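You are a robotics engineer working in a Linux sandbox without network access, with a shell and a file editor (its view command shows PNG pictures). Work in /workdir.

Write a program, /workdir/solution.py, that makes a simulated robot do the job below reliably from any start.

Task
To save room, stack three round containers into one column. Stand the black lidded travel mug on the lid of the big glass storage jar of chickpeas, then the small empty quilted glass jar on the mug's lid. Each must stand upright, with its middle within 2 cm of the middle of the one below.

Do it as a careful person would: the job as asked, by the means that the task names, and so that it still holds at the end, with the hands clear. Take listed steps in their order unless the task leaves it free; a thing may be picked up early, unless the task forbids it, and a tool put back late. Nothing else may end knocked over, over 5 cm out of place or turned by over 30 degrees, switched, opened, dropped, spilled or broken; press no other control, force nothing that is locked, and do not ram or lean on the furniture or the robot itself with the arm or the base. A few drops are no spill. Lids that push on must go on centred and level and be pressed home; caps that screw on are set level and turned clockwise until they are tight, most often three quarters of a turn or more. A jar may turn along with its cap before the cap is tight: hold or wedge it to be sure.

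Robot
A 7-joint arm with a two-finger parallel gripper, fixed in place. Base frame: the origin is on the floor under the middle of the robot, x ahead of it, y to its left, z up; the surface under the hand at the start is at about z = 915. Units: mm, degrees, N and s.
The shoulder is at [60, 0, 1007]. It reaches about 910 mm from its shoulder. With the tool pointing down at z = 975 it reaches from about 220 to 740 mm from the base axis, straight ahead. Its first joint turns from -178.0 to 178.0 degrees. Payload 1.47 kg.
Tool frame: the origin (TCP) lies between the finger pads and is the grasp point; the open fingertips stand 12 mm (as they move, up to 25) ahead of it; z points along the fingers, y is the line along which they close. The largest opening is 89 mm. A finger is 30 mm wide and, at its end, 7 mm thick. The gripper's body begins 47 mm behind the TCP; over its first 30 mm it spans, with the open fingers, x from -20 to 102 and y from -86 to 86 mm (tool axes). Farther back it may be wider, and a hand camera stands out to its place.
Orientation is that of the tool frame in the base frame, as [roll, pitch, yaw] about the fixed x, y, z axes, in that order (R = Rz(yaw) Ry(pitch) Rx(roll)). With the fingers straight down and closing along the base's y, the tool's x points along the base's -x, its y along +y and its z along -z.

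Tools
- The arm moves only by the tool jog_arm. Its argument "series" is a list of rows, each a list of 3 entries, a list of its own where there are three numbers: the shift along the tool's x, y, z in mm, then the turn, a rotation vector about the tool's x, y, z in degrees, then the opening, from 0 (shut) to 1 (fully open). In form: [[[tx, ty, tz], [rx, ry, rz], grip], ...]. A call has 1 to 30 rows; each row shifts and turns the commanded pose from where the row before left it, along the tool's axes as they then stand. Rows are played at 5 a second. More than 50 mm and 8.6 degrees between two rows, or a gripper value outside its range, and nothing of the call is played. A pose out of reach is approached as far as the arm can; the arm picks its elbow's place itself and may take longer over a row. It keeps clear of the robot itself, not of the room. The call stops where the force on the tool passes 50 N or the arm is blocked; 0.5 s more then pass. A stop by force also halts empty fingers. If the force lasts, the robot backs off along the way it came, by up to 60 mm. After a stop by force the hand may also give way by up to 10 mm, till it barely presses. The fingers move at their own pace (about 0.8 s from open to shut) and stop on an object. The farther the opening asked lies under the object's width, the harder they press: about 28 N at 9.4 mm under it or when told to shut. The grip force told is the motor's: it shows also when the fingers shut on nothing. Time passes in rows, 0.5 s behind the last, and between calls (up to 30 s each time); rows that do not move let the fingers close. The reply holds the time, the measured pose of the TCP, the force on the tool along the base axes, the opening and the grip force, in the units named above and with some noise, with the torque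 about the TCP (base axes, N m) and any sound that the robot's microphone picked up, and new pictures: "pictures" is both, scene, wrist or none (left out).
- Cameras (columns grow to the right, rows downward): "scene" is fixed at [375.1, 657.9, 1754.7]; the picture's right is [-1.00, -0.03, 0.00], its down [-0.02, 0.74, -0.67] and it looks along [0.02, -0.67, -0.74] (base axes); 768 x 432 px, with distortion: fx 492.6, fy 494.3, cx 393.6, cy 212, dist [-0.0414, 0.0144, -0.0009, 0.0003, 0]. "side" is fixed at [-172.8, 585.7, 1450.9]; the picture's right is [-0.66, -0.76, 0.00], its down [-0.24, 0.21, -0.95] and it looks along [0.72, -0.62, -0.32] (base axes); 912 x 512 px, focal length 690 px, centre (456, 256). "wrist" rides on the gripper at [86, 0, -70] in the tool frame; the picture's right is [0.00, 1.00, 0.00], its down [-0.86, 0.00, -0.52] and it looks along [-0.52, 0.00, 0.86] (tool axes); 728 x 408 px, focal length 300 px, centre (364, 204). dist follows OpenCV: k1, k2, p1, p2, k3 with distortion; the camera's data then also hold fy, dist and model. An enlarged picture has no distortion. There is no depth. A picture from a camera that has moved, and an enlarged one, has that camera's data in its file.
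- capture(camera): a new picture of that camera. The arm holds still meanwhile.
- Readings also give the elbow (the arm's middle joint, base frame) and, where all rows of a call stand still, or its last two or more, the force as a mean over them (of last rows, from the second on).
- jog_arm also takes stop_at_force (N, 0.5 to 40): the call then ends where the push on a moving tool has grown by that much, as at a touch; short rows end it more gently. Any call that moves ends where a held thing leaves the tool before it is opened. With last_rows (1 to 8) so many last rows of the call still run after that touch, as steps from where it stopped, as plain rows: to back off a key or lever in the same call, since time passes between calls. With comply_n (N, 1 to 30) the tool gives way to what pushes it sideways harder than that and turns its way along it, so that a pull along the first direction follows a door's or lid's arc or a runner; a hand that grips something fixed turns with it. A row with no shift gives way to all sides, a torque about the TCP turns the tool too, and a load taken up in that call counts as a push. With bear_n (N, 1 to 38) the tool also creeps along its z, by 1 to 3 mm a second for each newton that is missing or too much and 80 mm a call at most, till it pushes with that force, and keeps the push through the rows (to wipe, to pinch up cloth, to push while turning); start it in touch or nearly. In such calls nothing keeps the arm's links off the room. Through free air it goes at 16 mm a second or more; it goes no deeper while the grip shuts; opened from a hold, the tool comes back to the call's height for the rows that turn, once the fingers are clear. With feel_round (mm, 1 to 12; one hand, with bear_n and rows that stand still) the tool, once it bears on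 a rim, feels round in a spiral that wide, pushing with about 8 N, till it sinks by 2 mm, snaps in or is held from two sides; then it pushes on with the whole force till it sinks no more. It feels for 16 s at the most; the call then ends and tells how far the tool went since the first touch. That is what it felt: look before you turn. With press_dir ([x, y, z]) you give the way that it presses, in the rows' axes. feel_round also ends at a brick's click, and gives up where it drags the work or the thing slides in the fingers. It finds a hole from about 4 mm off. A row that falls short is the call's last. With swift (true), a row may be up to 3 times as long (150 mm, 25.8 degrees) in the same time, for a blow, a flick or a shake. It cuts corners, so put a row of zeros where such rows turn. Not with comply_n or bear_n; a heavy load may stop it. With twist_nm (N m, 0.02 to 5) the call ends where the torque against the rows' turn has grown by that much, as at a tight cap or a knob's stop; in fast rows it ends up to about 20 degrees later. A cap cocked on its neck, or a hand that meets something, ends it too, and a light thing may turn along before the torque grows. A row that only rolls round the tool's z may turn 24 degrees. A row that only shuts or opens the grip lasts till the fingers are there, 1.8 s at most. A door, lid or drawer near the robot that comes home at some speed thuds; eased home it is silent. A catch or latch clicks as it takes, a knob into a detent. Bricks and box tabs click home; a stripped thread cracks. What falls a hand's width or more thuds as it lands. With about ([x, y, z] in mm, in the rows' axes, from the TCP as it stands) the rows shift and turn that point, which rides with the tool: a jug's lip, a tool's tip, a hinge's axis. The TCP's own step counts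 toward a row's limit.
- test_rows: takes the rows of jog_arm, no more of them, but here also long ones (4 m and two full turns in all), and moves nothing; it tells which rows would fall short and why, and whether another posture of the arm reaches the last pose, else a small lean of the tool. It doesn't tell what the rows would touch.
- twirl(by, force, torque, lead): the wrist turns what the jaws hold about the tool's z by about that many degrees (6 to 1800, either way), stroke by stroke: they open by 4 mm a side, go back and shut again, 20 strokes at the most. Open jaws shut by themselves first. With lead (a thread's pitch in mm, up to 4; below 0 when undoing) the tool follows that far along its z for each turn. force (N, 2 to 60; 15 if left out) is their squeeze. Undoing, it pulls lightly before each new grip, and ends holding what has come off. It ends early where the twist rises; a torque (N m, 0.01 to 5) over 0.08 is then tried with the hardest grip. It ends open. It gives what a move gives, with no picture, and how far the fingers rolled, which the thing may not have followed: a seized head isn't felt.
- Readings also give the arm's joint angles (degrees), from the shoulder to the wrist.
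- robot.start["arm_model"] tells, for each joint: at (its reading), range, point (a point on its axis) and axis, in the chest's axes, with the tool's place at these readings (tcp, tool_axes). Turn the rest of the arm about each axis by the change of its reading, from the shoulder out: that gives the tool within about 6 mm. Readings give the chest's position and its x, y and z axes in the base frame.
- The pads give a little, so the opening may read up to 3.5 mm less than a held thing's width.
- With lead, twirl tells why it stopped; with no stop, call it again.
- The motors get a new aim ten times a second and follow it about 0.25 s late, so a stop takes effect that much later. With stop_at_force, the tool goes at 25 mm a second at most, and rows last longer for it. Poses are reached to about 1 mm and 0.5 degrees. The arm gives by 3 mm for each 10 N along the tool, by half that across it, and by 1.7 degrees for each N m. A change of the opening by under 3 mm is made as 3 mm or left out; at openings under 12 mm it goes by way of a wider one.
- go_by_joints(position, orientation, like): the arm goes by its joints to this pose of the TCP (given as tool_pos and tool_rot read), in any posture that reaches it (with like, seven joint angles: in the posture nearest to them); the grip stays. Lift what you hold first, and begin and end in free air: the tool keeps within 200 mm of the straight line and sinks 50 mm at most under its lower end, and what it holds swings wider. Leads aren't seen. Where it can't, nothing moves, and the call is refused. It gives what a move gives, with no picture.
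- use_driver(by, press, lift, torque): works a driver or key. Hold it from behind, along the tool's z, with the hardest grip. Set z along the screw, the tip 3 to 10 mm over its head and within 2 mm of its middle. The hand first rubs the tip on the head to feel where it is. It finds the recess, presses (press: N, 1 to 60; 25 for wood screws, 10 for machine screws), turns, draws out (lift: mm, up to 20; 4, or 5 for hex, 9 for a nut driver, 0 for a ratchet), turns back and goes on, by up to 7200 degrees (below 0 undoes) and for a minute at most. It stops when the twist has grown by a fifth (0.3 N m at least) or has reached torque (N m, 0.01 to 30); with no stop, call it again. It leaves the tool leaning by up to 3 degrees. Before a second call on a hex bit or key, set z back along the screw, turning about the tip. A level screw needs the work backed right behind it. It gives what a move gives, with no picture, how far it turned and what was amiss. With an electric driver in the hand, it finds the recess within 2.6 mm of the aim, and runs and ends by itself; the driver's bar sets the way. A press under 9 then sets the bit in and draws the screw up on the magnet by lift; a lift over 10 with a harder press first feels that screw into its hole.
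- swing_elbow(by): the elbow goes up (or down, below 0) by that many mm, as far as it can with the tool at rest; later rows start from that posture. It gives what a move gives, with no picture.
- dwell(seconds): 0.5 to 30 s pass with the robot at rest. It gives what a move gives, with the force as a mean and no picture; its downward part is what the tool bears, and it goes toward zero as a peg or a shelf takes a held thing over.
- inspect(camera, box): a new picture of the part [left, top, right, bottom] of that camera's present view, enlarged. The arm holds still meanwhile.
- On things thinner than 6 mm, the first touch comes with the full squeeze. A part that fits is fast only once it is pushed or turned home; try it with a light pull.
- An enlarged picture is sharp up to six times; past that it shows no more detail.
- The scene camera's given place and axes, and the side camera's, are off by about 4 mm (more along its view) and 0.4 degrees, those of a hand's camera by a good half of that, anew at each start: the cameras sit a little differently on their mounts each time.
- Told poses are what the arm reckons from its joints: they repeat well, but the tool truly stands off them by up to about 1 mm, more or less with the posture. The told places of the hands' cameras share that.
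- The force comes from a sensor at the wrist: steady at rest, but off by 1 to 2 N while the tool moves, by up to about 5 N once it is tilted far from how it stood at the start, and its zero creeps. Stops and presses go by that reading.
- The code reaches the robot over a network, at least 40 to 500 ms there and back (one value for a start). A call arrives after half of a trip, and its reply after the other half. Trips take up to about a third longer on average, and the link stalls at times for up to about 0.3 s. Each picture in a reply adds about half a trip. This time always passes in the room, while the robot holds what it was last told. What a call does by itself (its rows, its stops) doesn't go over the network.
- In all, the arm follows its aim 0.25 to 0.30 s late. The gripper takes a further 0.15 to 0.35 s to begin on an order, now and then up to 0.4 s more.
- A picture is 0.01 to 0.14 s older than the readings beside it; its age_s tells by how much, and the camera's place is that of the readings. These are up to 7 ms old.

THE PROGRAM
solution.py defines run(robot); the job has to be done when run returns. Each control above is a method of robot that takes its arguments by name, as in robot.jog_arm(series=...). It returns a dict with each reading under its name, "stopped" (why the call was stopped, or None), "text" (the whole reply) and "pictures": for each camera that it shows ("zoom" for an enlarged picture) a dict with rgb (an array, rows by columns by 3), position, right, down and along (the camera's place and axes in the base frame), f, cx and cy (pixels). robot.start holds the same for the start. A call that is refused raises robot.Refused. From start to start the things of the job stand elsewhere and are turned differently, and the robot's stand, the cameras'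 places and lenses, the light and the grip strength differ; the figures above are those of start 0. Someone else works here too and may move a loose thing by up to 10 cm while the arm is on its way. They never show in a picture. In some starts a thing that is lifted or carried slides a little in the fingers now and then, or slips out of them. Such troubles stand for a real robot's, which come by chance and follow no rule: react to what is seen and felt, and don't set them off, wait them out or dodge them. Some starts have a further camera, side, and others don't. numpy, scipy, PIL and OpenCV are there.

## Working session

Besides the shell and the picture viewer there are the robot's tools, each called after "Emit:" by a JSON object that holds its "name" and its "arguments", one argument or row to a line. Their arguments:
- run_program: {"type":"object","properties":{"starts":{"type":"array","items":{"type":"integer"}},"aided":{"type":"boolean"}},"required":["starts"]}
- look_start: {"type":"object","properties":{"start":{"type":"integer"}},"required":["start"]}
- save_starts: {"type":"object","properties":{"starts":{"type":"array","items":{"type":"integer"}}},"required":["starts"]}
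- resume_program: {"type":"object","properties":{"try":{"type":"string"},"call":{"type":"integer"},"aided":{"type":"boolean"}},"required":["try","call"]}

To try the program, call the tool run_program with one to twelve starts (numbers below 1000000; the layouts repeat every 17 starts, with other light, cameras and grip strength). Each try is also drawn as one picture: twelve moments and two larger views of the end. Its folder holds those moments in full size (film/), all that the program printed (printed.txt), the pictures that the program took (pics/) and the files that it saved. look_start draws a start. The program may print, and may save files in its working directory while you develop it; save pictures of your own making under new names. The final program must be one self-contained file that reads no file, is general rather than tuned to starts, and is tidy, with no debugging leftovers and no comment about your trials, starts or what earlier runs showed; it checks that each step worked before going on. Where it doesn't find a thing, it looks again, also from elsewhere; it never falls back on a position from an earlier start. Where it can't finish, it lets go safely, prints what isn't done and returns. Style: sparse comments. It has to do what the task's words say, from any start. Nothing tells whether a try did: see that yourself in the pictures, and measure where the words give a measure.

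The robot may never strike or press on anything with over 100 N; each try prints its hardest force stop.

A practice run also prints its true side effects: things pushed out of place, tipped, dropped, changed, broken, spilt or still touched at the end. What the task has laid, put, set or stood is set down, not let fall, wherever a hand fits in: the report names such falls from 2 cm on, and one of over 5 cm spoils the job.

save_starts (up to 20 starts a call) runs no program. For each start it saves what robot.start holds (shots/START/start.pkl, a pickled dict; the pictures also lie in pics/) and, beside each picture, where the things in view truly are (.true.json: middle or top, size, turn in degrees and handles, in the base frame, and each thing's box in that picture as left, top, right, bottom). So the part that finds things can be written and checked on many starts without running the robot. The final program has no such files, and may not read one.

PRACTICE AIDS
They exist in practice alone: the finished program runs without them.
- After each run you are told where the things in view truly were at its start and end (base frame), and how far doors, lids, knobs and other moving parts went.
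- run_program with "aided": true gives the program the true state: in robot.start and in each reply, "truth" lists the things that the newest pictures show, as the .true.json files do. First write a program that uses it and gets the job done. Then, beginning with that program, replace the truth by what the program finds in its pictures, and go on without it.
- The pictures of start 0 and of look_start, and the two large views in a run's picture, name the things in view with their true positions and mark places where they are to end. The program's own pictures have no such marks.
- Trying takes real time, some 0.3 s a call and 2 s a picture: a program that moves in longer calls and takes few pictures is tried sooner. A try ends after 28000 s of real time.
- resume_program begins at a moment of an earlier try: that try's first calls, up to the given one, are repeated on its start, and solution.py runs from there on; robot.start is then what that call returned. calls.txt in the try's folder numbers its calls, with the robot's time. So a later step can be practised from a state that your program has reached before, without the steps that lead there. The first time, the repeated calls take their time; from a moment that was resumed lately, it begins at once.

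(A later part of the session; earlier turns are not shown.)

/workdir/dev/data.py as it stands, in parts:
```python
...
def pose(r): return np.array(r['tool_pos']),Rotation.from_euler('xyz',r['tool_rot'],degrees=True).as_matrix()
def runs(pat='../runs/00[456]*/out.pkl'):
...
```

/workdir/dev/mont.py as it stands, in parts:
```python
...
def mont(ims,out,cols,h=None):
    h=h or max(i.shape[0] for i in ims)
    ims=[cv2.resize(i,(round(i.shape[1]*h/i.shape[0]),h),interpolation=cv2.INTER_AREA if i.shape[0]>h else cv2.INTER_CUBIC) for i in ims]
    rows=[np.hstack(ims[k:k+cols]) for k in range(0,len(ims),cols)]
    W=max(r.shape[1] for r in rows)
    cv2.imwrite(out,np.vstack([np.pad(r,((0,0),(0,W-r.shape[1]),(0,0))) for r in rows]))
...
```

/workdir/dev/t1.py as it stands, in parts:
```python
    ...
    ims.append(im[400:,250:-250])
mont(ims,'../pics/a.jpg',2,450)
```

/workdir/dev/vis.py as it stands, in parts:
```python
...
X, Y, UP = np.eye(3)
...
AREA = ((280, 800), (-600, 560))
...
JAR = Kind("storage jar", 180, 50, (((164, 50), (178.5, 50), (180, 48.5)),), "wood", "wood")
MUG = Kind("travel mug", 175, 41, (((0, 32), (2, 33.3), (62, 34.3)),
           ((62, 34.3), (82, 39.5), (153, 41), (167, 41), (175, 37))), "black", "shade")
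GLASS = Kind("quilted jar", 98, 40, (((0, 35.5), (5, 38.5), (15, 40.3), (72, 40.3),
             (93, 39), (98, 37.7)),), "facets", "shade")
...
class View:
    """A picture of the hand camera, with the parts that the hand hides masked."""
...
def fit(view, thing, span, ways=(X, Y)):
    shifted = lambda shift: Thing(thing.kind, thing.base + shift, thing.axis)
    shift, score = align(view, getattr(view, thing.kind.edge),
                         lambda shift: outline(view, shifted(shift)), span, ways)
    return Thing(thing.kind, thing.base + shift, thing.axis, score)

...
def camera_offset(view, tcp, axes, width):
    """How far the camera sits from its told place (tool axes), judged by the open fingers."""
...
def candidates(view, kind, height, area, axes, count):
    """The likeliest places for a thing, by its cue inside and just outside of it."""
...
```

```bash
cd /workdir; ls; ls dev runs | head -100; cat dev/vis.py
```

```text
dev
pics
runs
shots
solution.py
start0
dev:
data.py
g.py
kin.py
mont.py
prof.py
show.py
t1.py
t2.py
vis.py
wm.py

runs:
002_start0
003_start0
004_start0
004_start1
004_start2
004_start3
004_start4
004_start7
005_start10
005_start11
005_start12
005_start13
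005_start14
005_start15
005_start16
005_start2
005_start5
005_start6
005_start8
005_start9
006_start10
006_start11
006_start12
006_start15
006_start16
006_start5
006_start6
006_start8
006_start9
import itertools
from dataclasses import dataclass
from functools import cached_property

import cv2
import numpy as np
from scipy.ndimage import maximum_filter
from scipy.spatial.transform import Rotation

X, Y, UP = np.eye(3)
COUNTER = 915.0
AREA = ((280, 800), (-600, 560))


@dataclass(frozen=True)
class Kind:
    name: str
    height: float
    radius: float
    parts: tuple  # convex pieces of the profile, as (height, radius) pairs
    cue: str
    edge: str


JAR = Kind("storage jar", 180, 50, (((164, 50), (178.5, 50), (180, 48.5)),), "wood", "wood")
MUG = Kind("travel mug", 175, 41, (((0, 32), (2, 33.3), (62, 34.3)),
           ((62, 34.3), (82, 39.5), (153, 41), (167, 41), (175, 37))), "black", "shade")
GLASS = Kind("quilted jar", 98, 40, (((0, 35.5), (5, 38.5), (15, 40.3), (72, 40.3),
             (93, 39), (98, 37.7)),), "facets", "shade")


def unit(v):
    return v / np.linalg.norm(v, axis=-1, keepdims=True)


def turn(axis, degrees):
    return Rotation.from_rotvec(np.multiply.outer(np.radians(degrees), axis)).as_matrix()


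@dataclass
class Thing:
    kind: Kind
    base: np.ndarray
    axis: np.ndarray
    score: float = 0.0

    @property
    def top(self):
        return self.base + self.kind.height * self.axis

    @property
    def middle(self):
        return (self.base + self.top) / 2

    @property
    def upright(self):
        return self.axis[2] > 0.9

    def rings(self, profile, count=72, grow=0.0):
        a = unit(np.cross(self.axis, X if self.upright else UP))
        t = np.linspace(0, 2 * np.pi, count, endpoint=False)[:, None]
        ring = np.cos(t) * a + np.sin(t) * np.cross(self.axis, a)
        return np.vstack([self.base + h * self.axis + (r + grow) * ring for h, r in profile])


def sample(image, uv):
    flat = uv.reshape(-1, uv.shape[-2], 2).astype(np.float32)
    out = np.concatenate([cv2.remap(image, part, None, cv2.INTER_LINEAR)
                          for part in np.array_split(flat, len(flat) // 30000 + 1)])
    return out.reshape(uv.shape[:-1] + image.shape[2:])


def blur(image, sigma):
    return cv2.GaussianBlur(image, (0, 0), sigma)


def gradient(image, sigma):
    return np.dstack(np.gradient(blur(image, sigma))[::-1]) * (2.5 * np.hypot(sigma, 0.8))


class View:
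    """A picture of the hand camera, with the parts that the hand hides masked."""

    def __init__(self, picture, tcp, axes, width, offset):
        self.rgb = picture["rgb"].astype(np.float32) + 4
        self.position = picture["position"] + axes @ offset
        self.axes = np.array([picture["right"], picture["down"], picture["along"]])
        self.f, self.centre = picture["f"], np.array([picture["cx"], picture["cy"]]) - 0.5
        self.free = np.zeros(self.rgb.shape[:2], np.float32)
        self.free[3:-3, 3:-3] = 1
        for side in (-1, 1):
            finger = [(x, side * (width / 2 + y), z) for x in (-18, 18)
                      for y, z in ((-2, 15), (11, 15), (-3, -30), (22, -30), (-15, -47), (45, -47))]
            self.hide(tcp + np.array(finger) @ axes.T)

    def project(self, points):
        local = (points - self.position) @ self.axes.T
        return self.centre + self.f * local[..., :2] / np.maximum(local[..., 2:], 5)

    def hide(self, points):
        cv2.fillConvexPoly(self.free, cv2.convexHull(self.project(points).astype(np.int32)), 0)

    @cached_property
    def grey(self):
        return self.rgb.mean(2)

    @cached_property
    def white(self):
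        low, high = np.percentile(self.grey, [55, 90])
        return np.median(self.rgb[(self.grey >= low) & (self.grey <= high)], axis=0)

    @cached_property
    def shade(self):
        return -np.log(self.grey)

    @cached_property
    def tint(self):
        r, g, b = cv2.split(np.log(blur(self.rgb, 0.8) / self.white))
        return (r + g) / 2 - b, r - g

    @cached_property
    def wood(self):
        yellow, red = self.tint
        return np.clip((yellow - 0.6 * np.maximum(red - 0.5 * yellow, 0)) / 0.5, 0, 1)

    @cached_property
    def black(self):
        return np.clip((0.62 - self.grey / self.white.mean()) / 0.17, 0, 1)

    @cached_property
    def facets(self):
        grey = blur(self.grey, 0.6)
        closed = cv2.morphologyEx(grey, cv2.MORPH_CLOSE, np.ones((7, 7)))
        lines = np.clip((closed - grey) / self.white.mean() / 0.1 - 0.4, 0, 1)
        plain = np.clip(2 - np.hypot(*self.tint) / 0.1, 0, 1)
        return np.clip(2.5 * blur(lines * plain, 2.5), 0, 1)


def outline(view, thing):
    """Points on the thing's silhouette, and their outward normals in the picture."""
    hulls = []
    for part in thing.kind.parts:
        points = thing.rings(part)
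        uv = view.project(points).astype(np.float32)
        order = cv2.convexHull(uv, returnPoints=False)[:, 0]
        hulls.append((points[order], uv[order]))
    found = []
    for points, uv in hulls:
        step = np.roll(uv, -1, 0) - uv
        length = np.r_[0, np.cumsum(np.linalg.norm(step, axis=1))]
        at = np.arange(0, length[-1], max(2.5, length[-1] / 160))
        k = np.searchsorted(length, at, "right") - 1
        share = ((at - length[k]) / (length[k + 1] - length[k]))[:, None]
        spots = points[k] + share * (np.roll(points, -1, 0) - points)[k]
        normals = unit(step[k][:, ::-1] * [1, -1])
        keep = [all(cv2.pointPolygonTest(other, tuple(p), False) < 0
                    for _, other in hulls if other is not uv)
                for p in view.project(spots) + normals]
        found.append(np.hstack([spots, normals])[keep])
    found = np.vstack(found)
    return found[:, :3], found[:, 3:]


def edge_support(view, slope, points, normals, gap):
    """How well the picture's edges agree with each of many candidate outlines."""
    uv = view.project(points)
    seen = sample(view.free, uv)
    g = sample(slope, uv)
    across = -(g * normals).sum(-1)
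    along = np.abs(g[..., 0] * normals[:, 1] - g[..., 1] * normals[:, 0])
    beyond = np.abs((sample(slope, uv + gap * normals) * normals).sum(-1))
    soft = lambda v: v / (np.abs(v) + 0.15)
    value = soft(np.maximum(across - along, 0)) - 0.5 * soft(beyond)
    return (value * seen).sum(-1) / np.maximum(seen.sum(-1), 0.4 * len(normals))


def align(view, cue, silhouette, span, ways):
    """The shift, up to span along the ways, that lays a silhouette on the edges of a cue."""
    reach = 7 if len(ways) < 3 else 5
    grid = np.array(list(itertools.product(range(-reach, reach + 1), repeat=len(ways))))
    shift, step = np.zeros(3), span / reach
    while True:
        points, normals = silhouette(shift)
        if len(points) < 10:
            return shift, 0.0
        scale = view.f / np.linalg.norm(points - view.position, axis=1).mean()
        sigma = max(0.7, 0.5 * step * scale)
        shifts = step * grid @ np.array(ways)
        score = edge_support(view, gradient(cue, sigma), points + shifts[:, None], normals, 2 + 2.5 * sigma)
        shift = shift + shifts[score.argmax()]
        if step < 0.3:
            return shift, score.max()
        step /= 3


def fit(view, thing, span, ways=(X, Y)):
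    shifted = lambda shift: Thing(thing.kind, thing.base + shift, thing.axis)
    shift, score = align(view, getattr(view, thing.kind.edge),
                         lambda shift: outline(view, shifted(shift)), span, ways)
    return Thing(thing.kind, thing.base + shift, thing.axis, score)

TIP=11.5
def camera_offset(view, tcp, axes, width):
    """How far the camera sits from its told place (tool axes), judged by the open fingers."""
    w = width / 2
    edges = [((12, w, TIP), (-12, w, TIP)), ((-15, w, 8), (-15, w, -20)),
             ((15, w + 6, TIP), (15, w + 3, TIP)), ((15, w + 7, 0), (15, w + 7, 9))]
    points, normals = [], []
    for side, ends in itertools.product((-1, 1), edges):
        line = tcp + (np.linspace(*ends, 12) * [1, side, 1]) @ axes.T
        du, dv = unit(view.project(line[-1]) - view.project(line[0]))
        points.extend(line)
        normals.extend([(-side * dv, side * du)] * len(line))
    view.free[:] = 1
    shift, score = align(view, view.shade, lambda shift: (np.array(points) + shift, np.array(normals)), 7, axes.T)
    return -shift @ axes, score


def candidates(view, kind, height, area, axes, count):
    """The likeliest places for a thing, by its cue inside and just outside of it."""
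    cue = blur(getattr(view, kind.cue), 1.5)
    xs, ys = (np.arange(low, high, 7.0) for low, high in area)
    places = np.stack(np.meshgrid(xs, ys, [height]), -1).reshape(-1, 1, 3)
    profile = sum(kind.parts, ())
    heights = np.linspace(profile[0][0], kind.height, 6)[1:]
    body = list(zip(heights, np.interp(heights, *np.transpose(profile))))
    scores = []
    for axis in axes:
        thing = Thing(kind, np.zeros(3), axis)
        means = []
        for points in thing.rings(body, 8, -8), thing.rings(body[1::3], 16, 16):
            uv = view.project(places + points)
            seen = sample(view.free, uv)
            means.append((sample(cue, uv) * seen).sum(1) / np.maximum(seen.sum(1), 0.6 * len(points)))
        scores.append((means[0] - 0.7 * means[1]).reshape(len(ys), len(xs)))
    best, which = np.max(scores, 0), np.argmax(scores, 0).ravel()
    peaks = np.flatnonzero((best == maximum_filter(best, 7)) & (best > 0.1))
    peaks = peaks[np.argsort(-best.ravel()[peaks])][:count]
    return [Thing(kind, places[k, 0], axes[which[k]], best.ravel()[k]) for k in peaks]
```

```bash
cd /workdir; cat solution.py; cat dev/data.py dev/t2.py dev/show.py dev/wm.py
```

```text
import numpy as np, pickle, os
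from scipy.spatial.transform import Rotation as Rot
np.set_printoptions(precision=1,suppress=True)
UP=np.array([0,0,1.]); SH=np.array([60.,0,1007])
def tool_axes(pitch, heading):
    p,h=np.radians([pitch,heading])
    z=np.array([np.cos(p)*np.cos(h),np.cos(p)*np.sin(h),-np.sin(p)])
    x=np.array([np.sin(p)*np.cos(h),np.sin(p)*np.sin(h),np.cos(p)])
    return np.column_stack([x,np.cross(z,x),z])
def rows_to(p0,R0,p,R,n,grip):
    rv=Rot.from_matrix(R0.T@R).as_rotvec()
    return [[((R0@Rot.from_rotvec(rv*k/n).as_matrix()).T@(p-p0)/n).tolist(),np.degrees(rv/n).tolist(),grip] for k in range(n)]
HAND=np.array([(x,s*y,z,r) for s in (-1,1) for x,y,z,r in [(8,47,4,8),(-8,47,4,8),(8,50,-10,9),(-8,50,-10,9),(8,54,-25,11),(-8,54,-25,11),(0,64,-40,14),(0,73,-58,14),(0,60,-80,16),(0,35,-70,26),(0,25,-105,36)]]+[(0,0,-145,45),(0,0,-190,48),(0,0,-245,55),(-48,0,-115,32),(86,0,-72,28),(-76,0,-247,70)],float)
def clearance(p,R,obs):
    P=p+HAND[:,:3]@R.T
    arm=np.linspace(P[-1],SH+[0,0,270],8)
    P=np.vstack([P,arm]); r=np.r_[HAND[:,3],np.full(8,70)]
    best=1e3
    for c,rad,top in obs:
        d=np.hypot(np.maximum(np.linalg.norm(P[:,:2]-c[:2],axis=1)-rad,0),np.maximum(P[:,2]-top,0))-r
        best=min(best,d.min())
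    return best
class H:
    def __init__(s,robot):
        s.r=robot; s.last=robot.start; s.grip=1; s.log=[]; s.truth={}; s.note(robot.start,'start')
    def note(s,r,tag):
        if 'tool_pos' in r: s.last=r
        s.log.append((tag,{k:v for k,v in r.items()}))
        for t in r.get('truth',[]): s.truth[t['name']]=t
        return r
    def pose(s): return np.array(s.last['tool_pos']),Rot.from_euler('xyz',s.last['tool_rot'],degrees=True).as_matrix()
    def move(s,p,R=None,step=30,tag='move',pictures='wrist',**kw):
        p0,R0=s.pose(); R=R0 if R is None else R
        n=int(min(30,max(1,np.ceil(np.linalg.norm(p-p0)/step),np.ceil(np.degrees(Rot.from_matrix(R0.T@R).magnitude())/6))))
        return s.note(s.r.jog_arm(series=rows_to(p0,R0,p,R,n,s.grip),pictures=pictures,**kw),tag)
    def fingers(s,g):
        s.grip=g
        return s.note(s.r.jog_arm(series=[[[0,0,0],[0,0,0],g]]*3,pictures='wrist'),'grip')
    def reach(s,poses):
        rows=[];a=s.pose()
        for b in poses: rows+=rows_to(*a,*b,2,s.grip); a=b
        return s.r.test_rows(series=rows)
    def at(s,n): return np.array(s.truth[n]['centre'])
def head(p): return np.degrees(np.arctan2(p[1],p[0]-60))
def pull(p):
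    d=p[:2]-SH[:2]; return np.r_[SH[:2]+d*min(1,560/np.linalg.norm(d)),p[2]]
def run(robot):
    h=H(robot)
    try: job(h,robot)
    finally: pickle.dump(h.log,open('out.pkl','wb'))
def job(h,robot):
    R=tool_axes(52,0)
    h.note(robot.jog_arm(series=[[[0,0,0],[0,0,-20*np.sign(robot.start['joint angles'][6])],1]]*9,pictures='wrist'),'roll')
    h.move(np.array([340,0,1340.]),R,tag='home')
    print(h.last['joint angles'])
    try:
        h.note(robot.go_by_joints(position=[340,0,1340],orientation=Rot.from_matrix(R).as_euler('xyz',degrees=True).tolist(),like=[0,-50,0,110,0,75,0]),'home')
    except robot.Refused as e: print('refused',e)
    print(h.last['joint angles'])
    h.note(robot.capture(camera='wrist'),'survey')
    for name,sup,top,rad,suptop in (('travel mug','glass storage jar',1090,37,1095),('quilted glass jar','travel mug',1013,37,1270)):
        for attempt in range(4):
            if h.truth[name]['tilt']>20: print('tipped'); return
            c=h.at(name); b=h.at('glass storage jar'); obs=[(b,50,suptop)]
            cands=[]
            for P in range(35,76,5):
                d=(47-6-rad*np.cos(np.radians(P)))/np.sin(np.radians(P))
                for hd in range(-80,81,5):
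                    R=tool_axes(P,hd); g=np.r_[c[:2],top-d]
                    cl=min(clearance(g-R[:,2]*k,R,obs) for k in (0,30,60,90))
                    cands.append((abs(P-50)*1.0+abs(hd-head(c))*.4+3*max(0,25-cl),P,hd,d,cl))
            cands.sort(); bad=set()
            for cost,P,hd,d,cl in cands:
                if P in bad: continue
                R=tool_axes(P,hd); g=np.r_[c[:2],top-d]; pre=g-R[:,2]*90; zt=suptop+top-d-915; R2=tool_axes(P,head(b)); q=np.r_[b[:2],zt]
                t=h.reach([(np.r_[pre[:2],1320],R),(pre,R),(g,R),(g+UP*130,R),(np.r_[pull(g)[:2],zt+45],R),(q+UP*45,R2),(q,R2),(q-R2[:,2]*70,R2)])
                print(name,P,hd,round(d),round(cl),t['text'][:70])
                if 'would fall short' not in t['text']: break
                bad.add(P)
            h.move(np.r_[h.pose()[0][:2],max(h.pose()[0][2],1320)],tag='rise',pictures='none') if h.pose()[0][2]<1300 else None
            h.move(np.r_[pre[:2],1320],R,tag='over')
            moved=False
            for k in (90,50):
                h.move(g-R[:,2]*k,R,tag=f'pre{k}')
                if np.linalg.norm(h.at(name)-c)>4: moved=True;break
            if not moved:
                r=h.move(g,R,step=10,stop_at_force=5,tag='in')
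                if r['stopped'] or np.linalg.norm(h.at(name)-c)>4: moved=True; h.move(g-R[:,2]*60,R,step=10,tag='undo')
            if moved:
                print('MOVED',name,c,h.at(name)); h.move(h.pose()[0]+UP*80,tag='again'); continue
            h.fingers(0)
            r=h.move(g+UP*130,R,step=5,tag='lift')
            if r['width']>70 and not r['stopped']: r=h.move(np.r_[pull(g)[:2],zt+45],R,tag='up',pictures='both')
            b=h.at(sup)
            if r['width']>70 and not r['stopped']:
                side=np.r_[b[:2],zt+45]+R2[:,1]*np.sign((b-c)@R2[:,1])*-140-np.r_[R2[:2,2],0]/np.cos(np.radians(P))*60
                r=h.move(side,R2,tag='side')
            b=h.at(sup)
            if r['width']>70 and not r['stopped']: r=h.move(np.r_[b[:2],zt+45],R2,tag='carry',pictures='both')
            if r['width']<70 or r['stopped']:
                print('LOST',name,r['stopped'],r['tool_pos'][2]-g[2],r['width']); h.fingers(1); h.move(h.pose()[0]-R[:,2]*70+UP*50,tag='lost',pictures='both'); continue
            b=h.at(sup); off=h.at(name)-h.pose()[0]
            zc=suptop+(76 if name=='travel mug' else 49)-off[2]
            h.move(np.r_[b[:2]-off[:2],zc+10],R2,step=5,stop_at_force=4,tag='hover',pictures='none')
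            r=h.move(np.r_[b[:2]-off[:2],zc-10],R2,step=.8,stop_at_force=3,tag='down')
            print('down',r['tool_pos'][2]-zc,r.get('heard'),r['stopped'][:20],h.truth[name]['tilt'],off)
            h.fingers(1)
            h.move(h.pose()[0]-R2[:,2]*70,R2,step=10,tag='out')
            h.move(h.pose()[0]-np.r_[R2[:2,2],0]/np.cos(np.radians(P))*120,tool_axes(45,head(b)),tag='back',pictures='both')
            break
import pickle,glob,numpy as np
from scipy.spatial.transform import Rotation
def pose(r): return np.array(r['tool_pos']),Rotation.from_euler('xyz',r['tool_rot'],degrees=True).as_matrix()
def runs(pat='../runs/00[456]*/out.pkl'):
    for f in sorted(glob.glob(pat)):
        log=pickle.load(open(f,'rb'))
        if len(log)<5: continue
        last=None;out=[];truth={}
        for tag,r in log:
            if 'tool_pos' in r: last=r
            for t in r.get('truth',[]): truth[t['name']]=t
            if 'wrist' in r.get('pictures',{}): out.append((tag,r['pictures']['wrist'],last,dict(truth)))
        yield f.split('/')[-2],out
from vis import *; from data import *
import time,collections
np.set_printoptions(precision=1,suppress=True,linewidth=200)
KN={'travel mug':(MUG,76.5),'quilted glass jar':(GLASS,49),'glass storage jar':(JAR,82)}
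E=collections.defaultdict(list); offs=[]
for name,seq in runs():
    oo=[]
    for tag,pic,r,tr in seq:
        if tag in('start','survey','over','move'):
            p,R=pose(r); o,sc=camera_offset(View(pic,p,R,r['width'],np.zeros(3)),p,R,r['width']); oo.append((sc,o))
    off=np.median([o for s,o in oo],0); offs.append(off)
    print(name,off,np.abs(np.array([o for s,o in oo])-off).max(0),np.array([100*s for s,o in oo]))
    for tag,pic,r,tr in seq:
        p,R=pose(r)
        for n,(K,hh) in KN.items():
            c=np.array(tr[n]['centre'])
            if tr[n]['tilt']>1: continue
            if tag in('pre','pre50','pre90','over','out','in') and K is not JAR and np.linalg.norm((c-p)[:2])<80 or tag=='side' and K is (JAR if p[2]<1340 else MUG) and r['width']<85:
                v=View(pic,p,R,r['width'],off); b=c-[0,0,hh]; b[2]=min((915,1095,1270),key=lambda z:abs(z-b[2]))
                if tag=='out' and (K is MUG and p[2]>1340 or K is GLASS and p[2]<1340): continue
                f=fit(v,Thing(K,b+[4,-5,0],UP),12); e=f.base-b
                E[K.name,tag].append([e@np.cross(UP,R[:,1]),e@R[:,1],100*f.score])
print(np.mean(offs,0),np.std(offs,0))
for k,v in sorted(E.items()): v=np.array(v); print(k,len(v),'mean',v.mean(0),'sd',v.std(0),'min',v.min(0),'max',v.max(0))
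import sys,pickle
for d in sys.argv[1:]:
    print(d)
    for tag,r in pickle.load(open(d+'/out.pkl','rb')):
        if 'tool_pos' not in r: continue
        tr={t['name'][0]:(tuple(int(x) for x in t['centre']),t.get('tilt')) for t in r.get('truth',[]) if t['name'] in ('travel mug','glass storage jar','quilted glass jar')}
        extra=[l for l in r['text'].split('\n') if not l.startswith(('t:','tool_','force','moment','width','grasp','joint','elbow','chest','mean'))]
        print(f"{tag:6}{r['t']:5.1f}",r['tool_pos'],r['force'],r['width'],r['grasp_force'],' '.join(f'{k}{v[0]}{v[1]}' for k,v in tr.items()).replace(', ',','),[e[:50] for e in extra] or "")
import sys,pickle,cv2
sys.path.insert(0,'/workdir/dev')
from mont import mont
log=pickle.load(open(sys.argv[1]+'/out.pkl','rb'))
cam=sys.argv[2]
ims=[]
for k in map(int,sys.argv[3:]):
    tag,r=log[k]; im=r['pictures'][cam]['rgb'][:,:,::-1].copy(); cv2.putText(im,f'{k} {tag}',(5,20),0,.6,(0,0,255),2); ims.append(im)
mont(ims,'/workdir/pics/a.jpg',3)
```

View /workdir/start0/pics/000_scene.png

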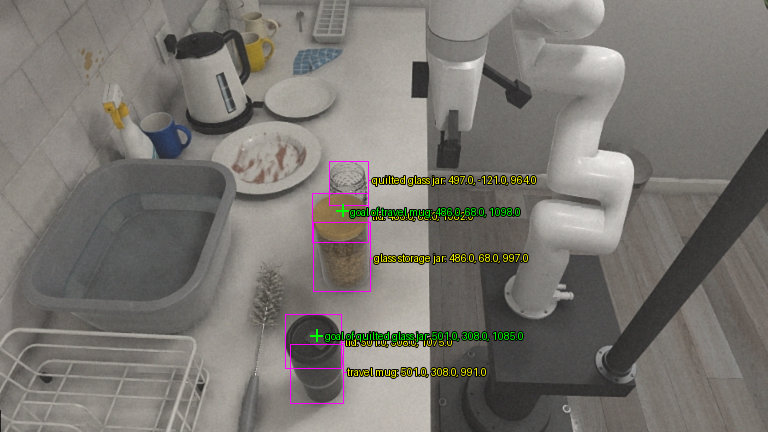

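```bash
cd /workdir/dev; cat mont.py; cat > t3.py <<'E'
from vis import *; from data import *
from mont import mont
ims=[]
for name,seq in runs():
    for tag,pic,r,tr in seq:
        if tag=='survey':
            im=pic['rgb'][:,:,::-1].copy(); cv2.putText(im,name,(5,20),0,.6,(0,0,255),2); ims.append(im)
print(len(ims))
mont(ims[:18:2]+ims[1:6:2],'../pics/a.jpg',3)
E
python3 t3.py
```

```text
import sys,cv2,numpy as np
def mont(ims,out,cols,h=None):
    h=h or max(i.shape[0] for i in ims)
    ims=[cv2.resize(i,(round(i.shape[1]*h/i.shape[0]),h),interpolation=cv2.INTER_AREA if i.shape[0]>h else cv2.INTER_CUBIC) for i in ims]
    rows=[np.hstack(ims[k:k+cols]) for k in range(0,len(ims),cols)]
    W=max(r.shape[1] for r in rows)
    cv2.imwrite(out,np.vstack([np.pad(r,((0,0),(0,W-r.shape[1]),(0,0))) for r in rows]))
if __name__=='__main__':
    mont([cv2.imread(f) for f in sys.argv[4:]],sys.argv[1],int(sys.argv[2]),int(sys.argv[3]))
14
```

View /workdir/pics/a.jpg

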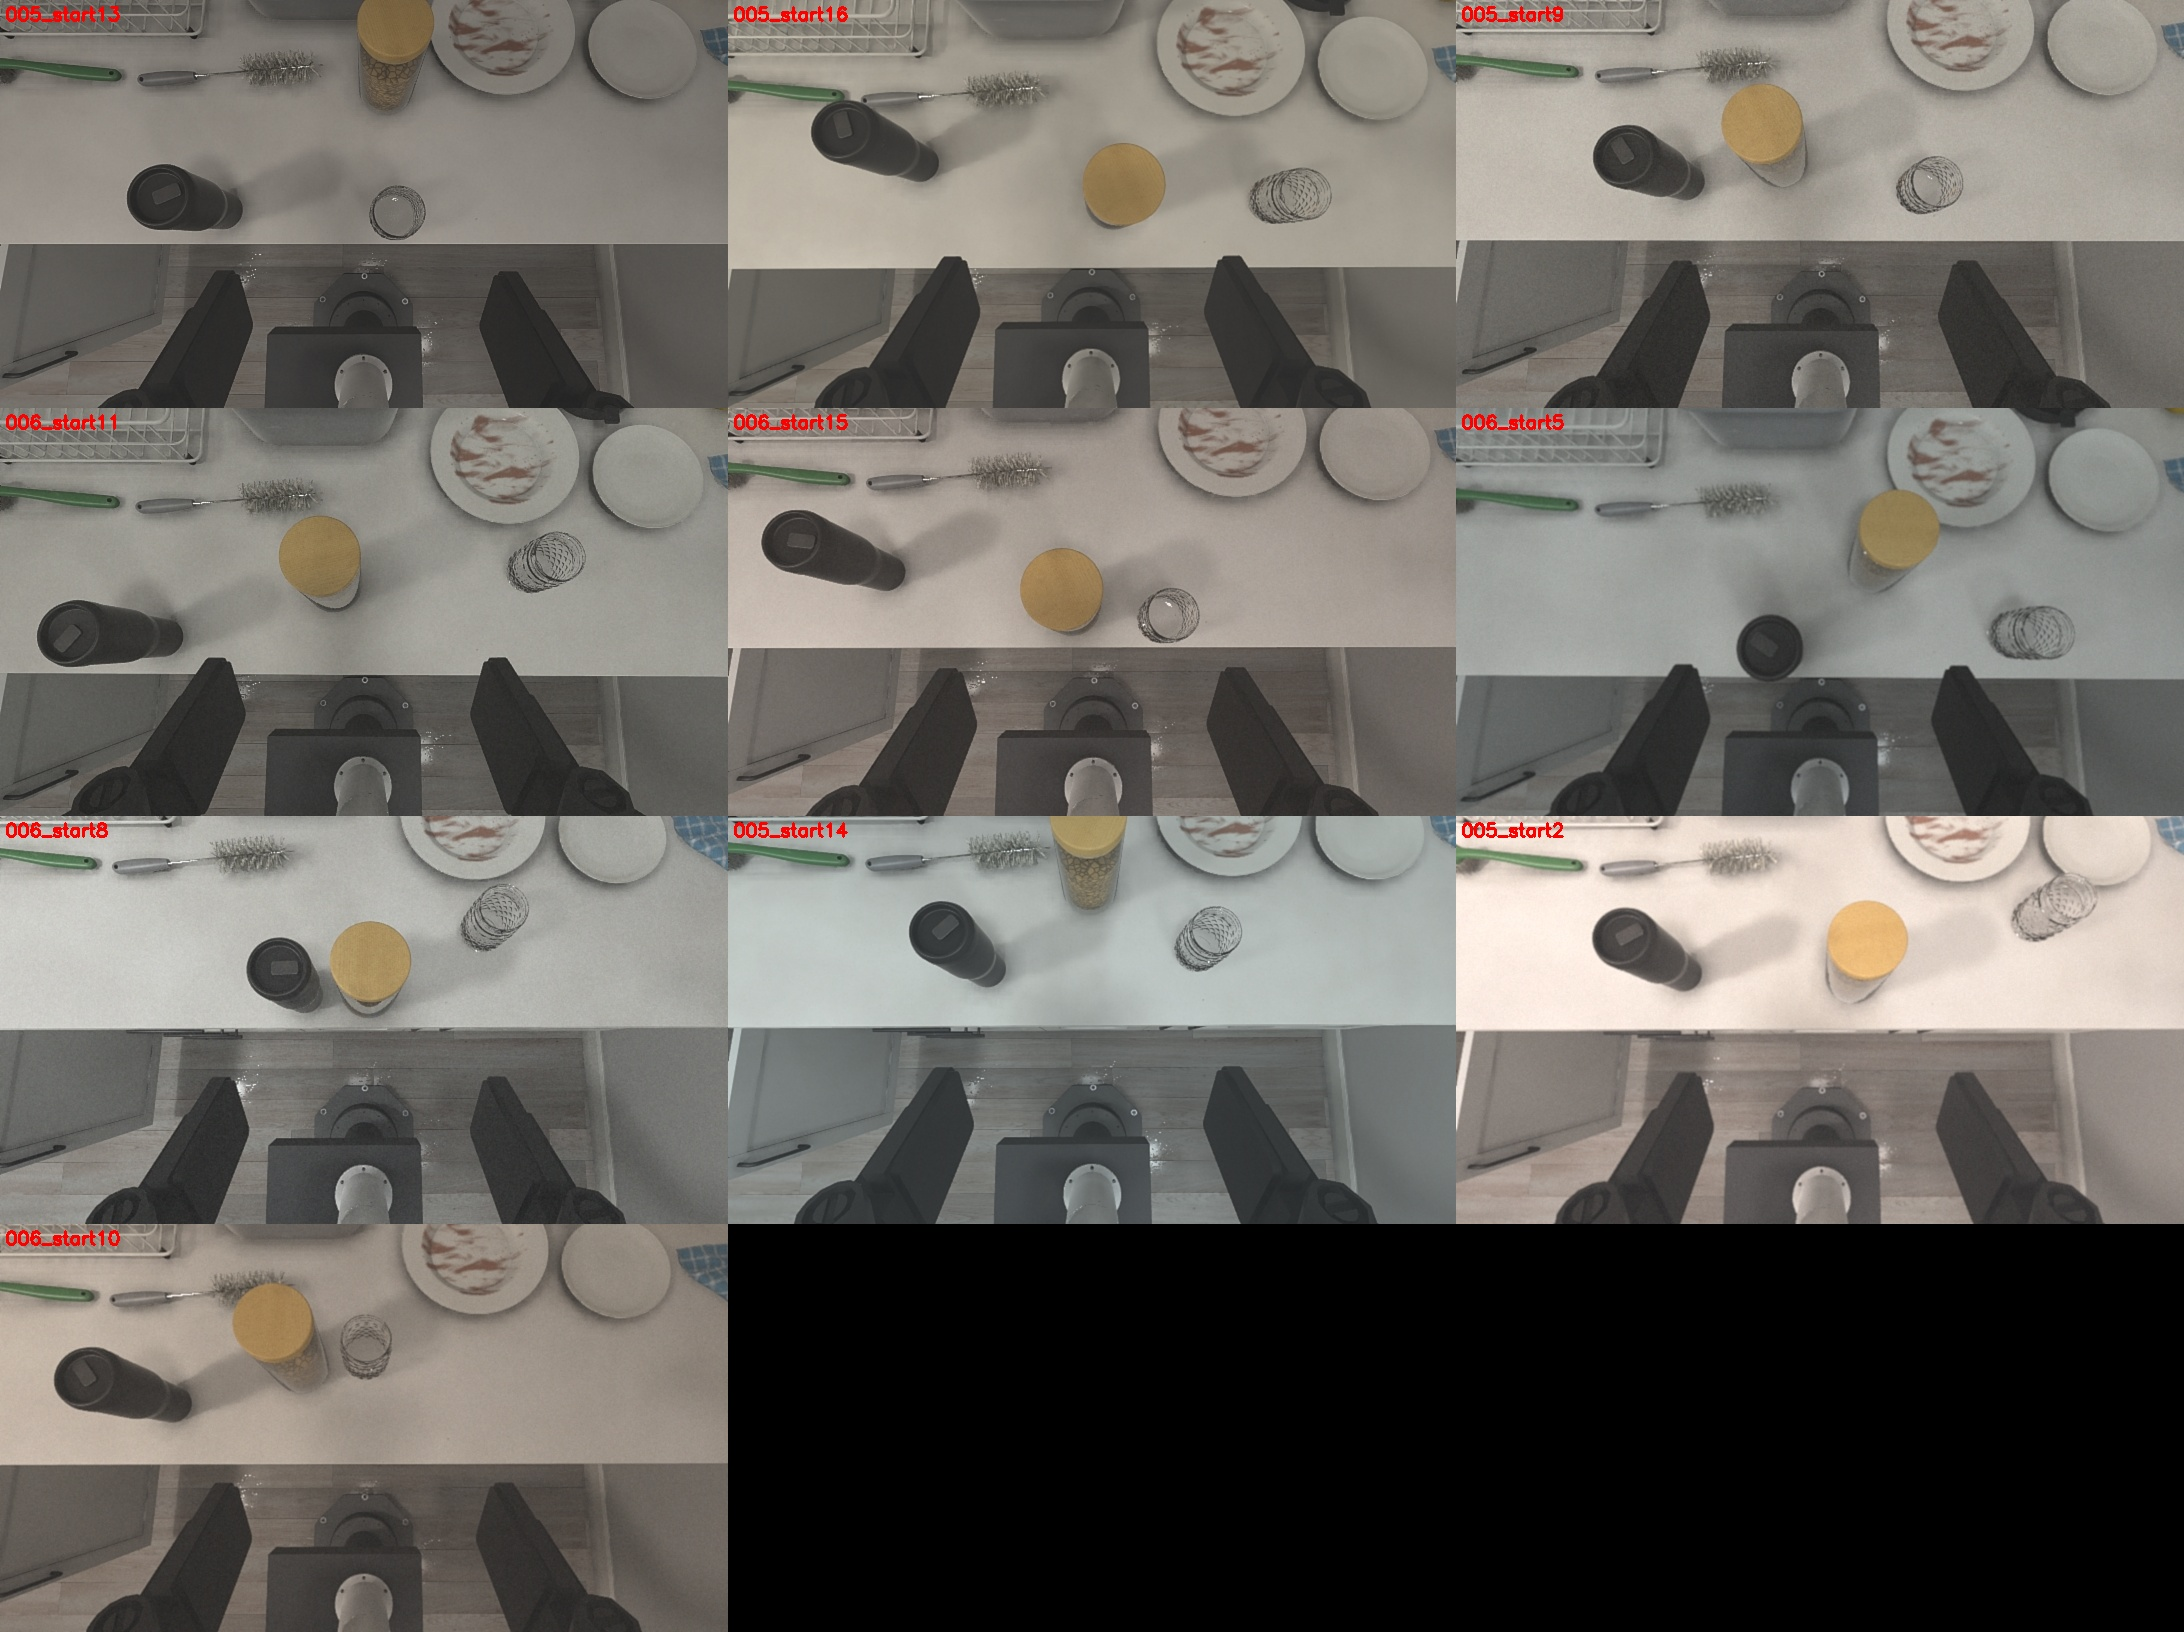

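```bash
cd /workdir/dev; cat > t4.py <<'E'
from vis import *; from data import *
import time,collections,sys
np.set_printoptions(precision=1,suppress=True,linewidth=200)
KN={'travel mug':(MUG,76.5),'quilted glass jar':(GLASS,49),'glass storage jar':(JAR,82)}
for name,seq in runs():
    off=None
    for tag,pic,r,tr in seq:
        p,R=pose(r)
        if tag=='survey':
            off,sc=camera_offset(View(pic,p,R,r['width'],np.zeros(3)),p,R,r['width'])
            v=View(pic,p,R,r['width'],off)
            for n,(K,hh) in KN.items():
                c=np.array(tr[n]['centre']); t=time.time()
                cs=candidates(v,K,915,AREA,[UP],4); t1=time.time()-t
                fs=[fit(v,k,20) for k in cs]
                print(name,K.name[:3],f'{t1:.2f} {time.time()-t:.2f}',' | '.join(f'{k.score:.2f} {f.score:.2f} e{np.linalg.norm((k.base-c)[:2]):.0f}/{np.linalg.norm((f.base-c)[:2]):.1f}' for k,f in zip(cs,fs)))
E
python3 t4.py
```

```text
005_start13 tra 0.10 0.18 0.73 0.74 e4/1.1 | 0.51 0.11 e294/292.9 | 0.36 0.06 e86/96.1 | 0.17 0.21 e528/508.1
005_start13 qui 0.10 0.19 0.66 0.63 e8/1.9 | 0.43 0.02 e298/272.9 | 0.41 0.02 e315/295.6 | 0.40 0.06 e697/710.9
005_start13 sto 0.06 0.13 0.79 0.61 e1/2.6 | 0.26 0.02 e48/18.2 | 0.19 0.06 e72/93.4 | 0.16 -0.01 e74/71.1
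005_start14 tra 0.06 0.14 0.75 0.72 e3/0.3 | 0.55 0.12 e309/316.4 | 0.44 0.11 e149/158.9 | 0.26 0.15 e465/456.7
005_start14 qui 0.06 0.12 0.68 0.61 e9/2.5 | 0.35 0.03 e349/365.4 | 0.33 0.08 e213/235.9 | 0.30 0.01 e208/216.7
005_start14 sto 0.06 0.07 0.67 0.57 e11/2.4
005_start16 tra 0.06 0.14 0.72 0.68 e5/1.7 | 0.54 0.14 e384/389.2 | 0.49 0.11 e361/360.5 | 0.23 0.22 e493/495.7
005_start16 qui 0.06 0.12 0.70 0.58 e11/3.0 | 0.45 0.03 e478/489.8 | 0.32 -0.00 e235/245.5 | 0.31 0.14 e291/282.1
005_start16 sto 0.06 0.07 0.79 0.72 e3/1.8
005_start2 tra 0.07 0.15 0.75 0.68 e6/2.7 | 0.53 0.08 e359/354.4 | 0.52 0.08 e333/354.4 | 0.48 0.12 e155/163.6
005_start2 qui 0.06 0.12 0.43 0.41 e12/2.0 | 0.32 0.04 e246/259.4 | 0.30 0.38 e32/1.8 | 0.30 -0.02 e242/252.1
005_start2 sto 0.05 0.07 0.84 0.68 e3/1.6
005_start9 tra 0.06 0.15 0.75 0.70 e11/2.1 | 0.53 0.09 e308/312.0 | 0.50 0.09 e290/317.1 | 0.38 0.07 e89/73.2
005_start9 qui 0.06 0.12 0.69 0.63 e6/1.5 | 0.40 0.23 e573/604.4 | 0.39 0.03 e377/367.0 | 0.37 0.07 e698/696.5
005_start9 sto 0.05 0.07 0.83 0.69 e5/2.0
006_start10 tra 0.06 0.15 0.72 0.72 e5/0.3 | 0.50 0.07 e409/399.2 | 0.34 0.08 e108/110.5 | 0.28 0.05 e516/524.8
006_start10 qui 0.06 0.13 0.60 0.51 e8/1.1 | 0.39 0.16 e425/453.4 | 0.37 0.06 e519/550.2 | 0.34 0.03 e597/599.7
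006_start10 sto 0.05 0.07 0.79 0.65 e3/0.4
006_start11 tra 0.07 0.15 0.73 0.74 e1/2.2 | 0.59 0.14 e381/381.5 | 0.42 0.11 e113/111.2 | 0.23 0.14 e832/844.0
006_start11 qui 0.06 0.13 0.73 0.53 e12/1.2 | 0.41 0.04 e462/479.1 | 0.37 0.12 e341/346.4 | 0.36 0.04 e877/872.3
006_start11 sto 0.05 0.07 0.82 0.72 e3/0.6
006_start12 tra 0.06 0.14 0.76 0.61 e12/2.5 | 0.53 0.06 e307/312.3 | 0.51 0.11 e284/309.1 | 0.35 0.05 e88/76.4
006_start12 qui 0.06 0.13 0.71 0.65 e8/1.4 | 0.44 0.04 e758/783.5 | 0.39 0.03 e388/384.5 | 0.36 0.09 e233/256.9
006_start12 sto 0.05 0.07 0.80 0.68 e3/1.1
006_start15 tra 0.06 0.15 0.73 0.72 e6/5.3 | 0.52 0.10 e445/441.3 | 0.40 0.12 e113/119.7 | 0.18 0.16 e718/692.0
006_start15 qui 0.06 0.12 0.68 0.61 e7/1.0 | 0.43 0.02 e347/345.1 | 0.40 0.15 e548/560.4 | 0.39 0.03 e754/758.1
006_start15 sto 0.05 0.07 0.83 0.70 e1/1.0
006_start16 tra 0.06 0.14 0.71 0.68 e5/1.7 | 0.55 0.15 e384/388.9 | 0.51 0.11 e361/359.7 | 0.25 0.21 e493/495.5
006_start16 qui 0.06 0.12 0.71 0.57 e11/3.6 | 0.43 0.04 e485/498.2 | 0.32 0.00 e235/246.2 | 0.32 0.14 e291/282.1
006_start16 sto 0.05 0.07 0.80 0.72 e3/1.9
006_start5 tra 0.07 0.16 0.80 0.62 e7/0.6 | 0.59 0.13 e108/113.4 | 0.30 0.11 e608/610.3 | 0.24 0.25 e397/406.3
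006_start5 qui 0.06 0.13 0.60 0.54 e12/1.4 | 0.35 0.02 e509/512.2 | 0.23 -0.00 e289/294.8 | 0.23 0.03 e680/665.9
006_start5 sto 0.06 0.07 0.84 0.67 e3/1.4
006_start6 tra 0.06 0.14 0.74 0.63 e13/0.9 | 0.52 0.10 e282/271.5 | 0.34 0.07 e83/88.6 | 0.30 0.31 e520/496.1
006_start6 qui 0.06 0.12 0.69 0.59 e15/5.5 | 0.45 0.04 e564/570.0 | 0.43 0.11 e891/892.4 | 0.40 0.13 e422/426.5
006_start6 sto 0.06 0.08 0.85 0.71 e3/1.8
006_start8 tra 0.06 0.13 0.79 0.73 e5/1.4 | 0.54 0.09 e224/234.2 | 0.51 0.09 e207/234.2 | 0.41 0.10 e164/166.0
006_start8 qui 0.05 0.11 0.66 0.45 e9/2.9 | 0.39 0.08 e442/459.5 | 0.39 0.11 e245/242.1 | 0.38 0.04 e185/210.5
006_start8 sto 0.05 0.07 0.84 0.70 e3/0.6
006_start9 tra 0.06 0.14 0.75 0.71 e11/1.9 | 0.52 0.11 e322/316.6 | 0.51 0.11 e290/316.6 | 0.38 0.07 e89/79.0
006_start9 qui 0.06 0.12 0.69 0.64 e12/1.6 | 0.44 0.16 e573/581.5 | 0.36 0.03 e377/371.7 | 0.33 0.02 e749/765.5
006_start9 sto 0.05 0.07 0.82 0.70 e5/2.1
```

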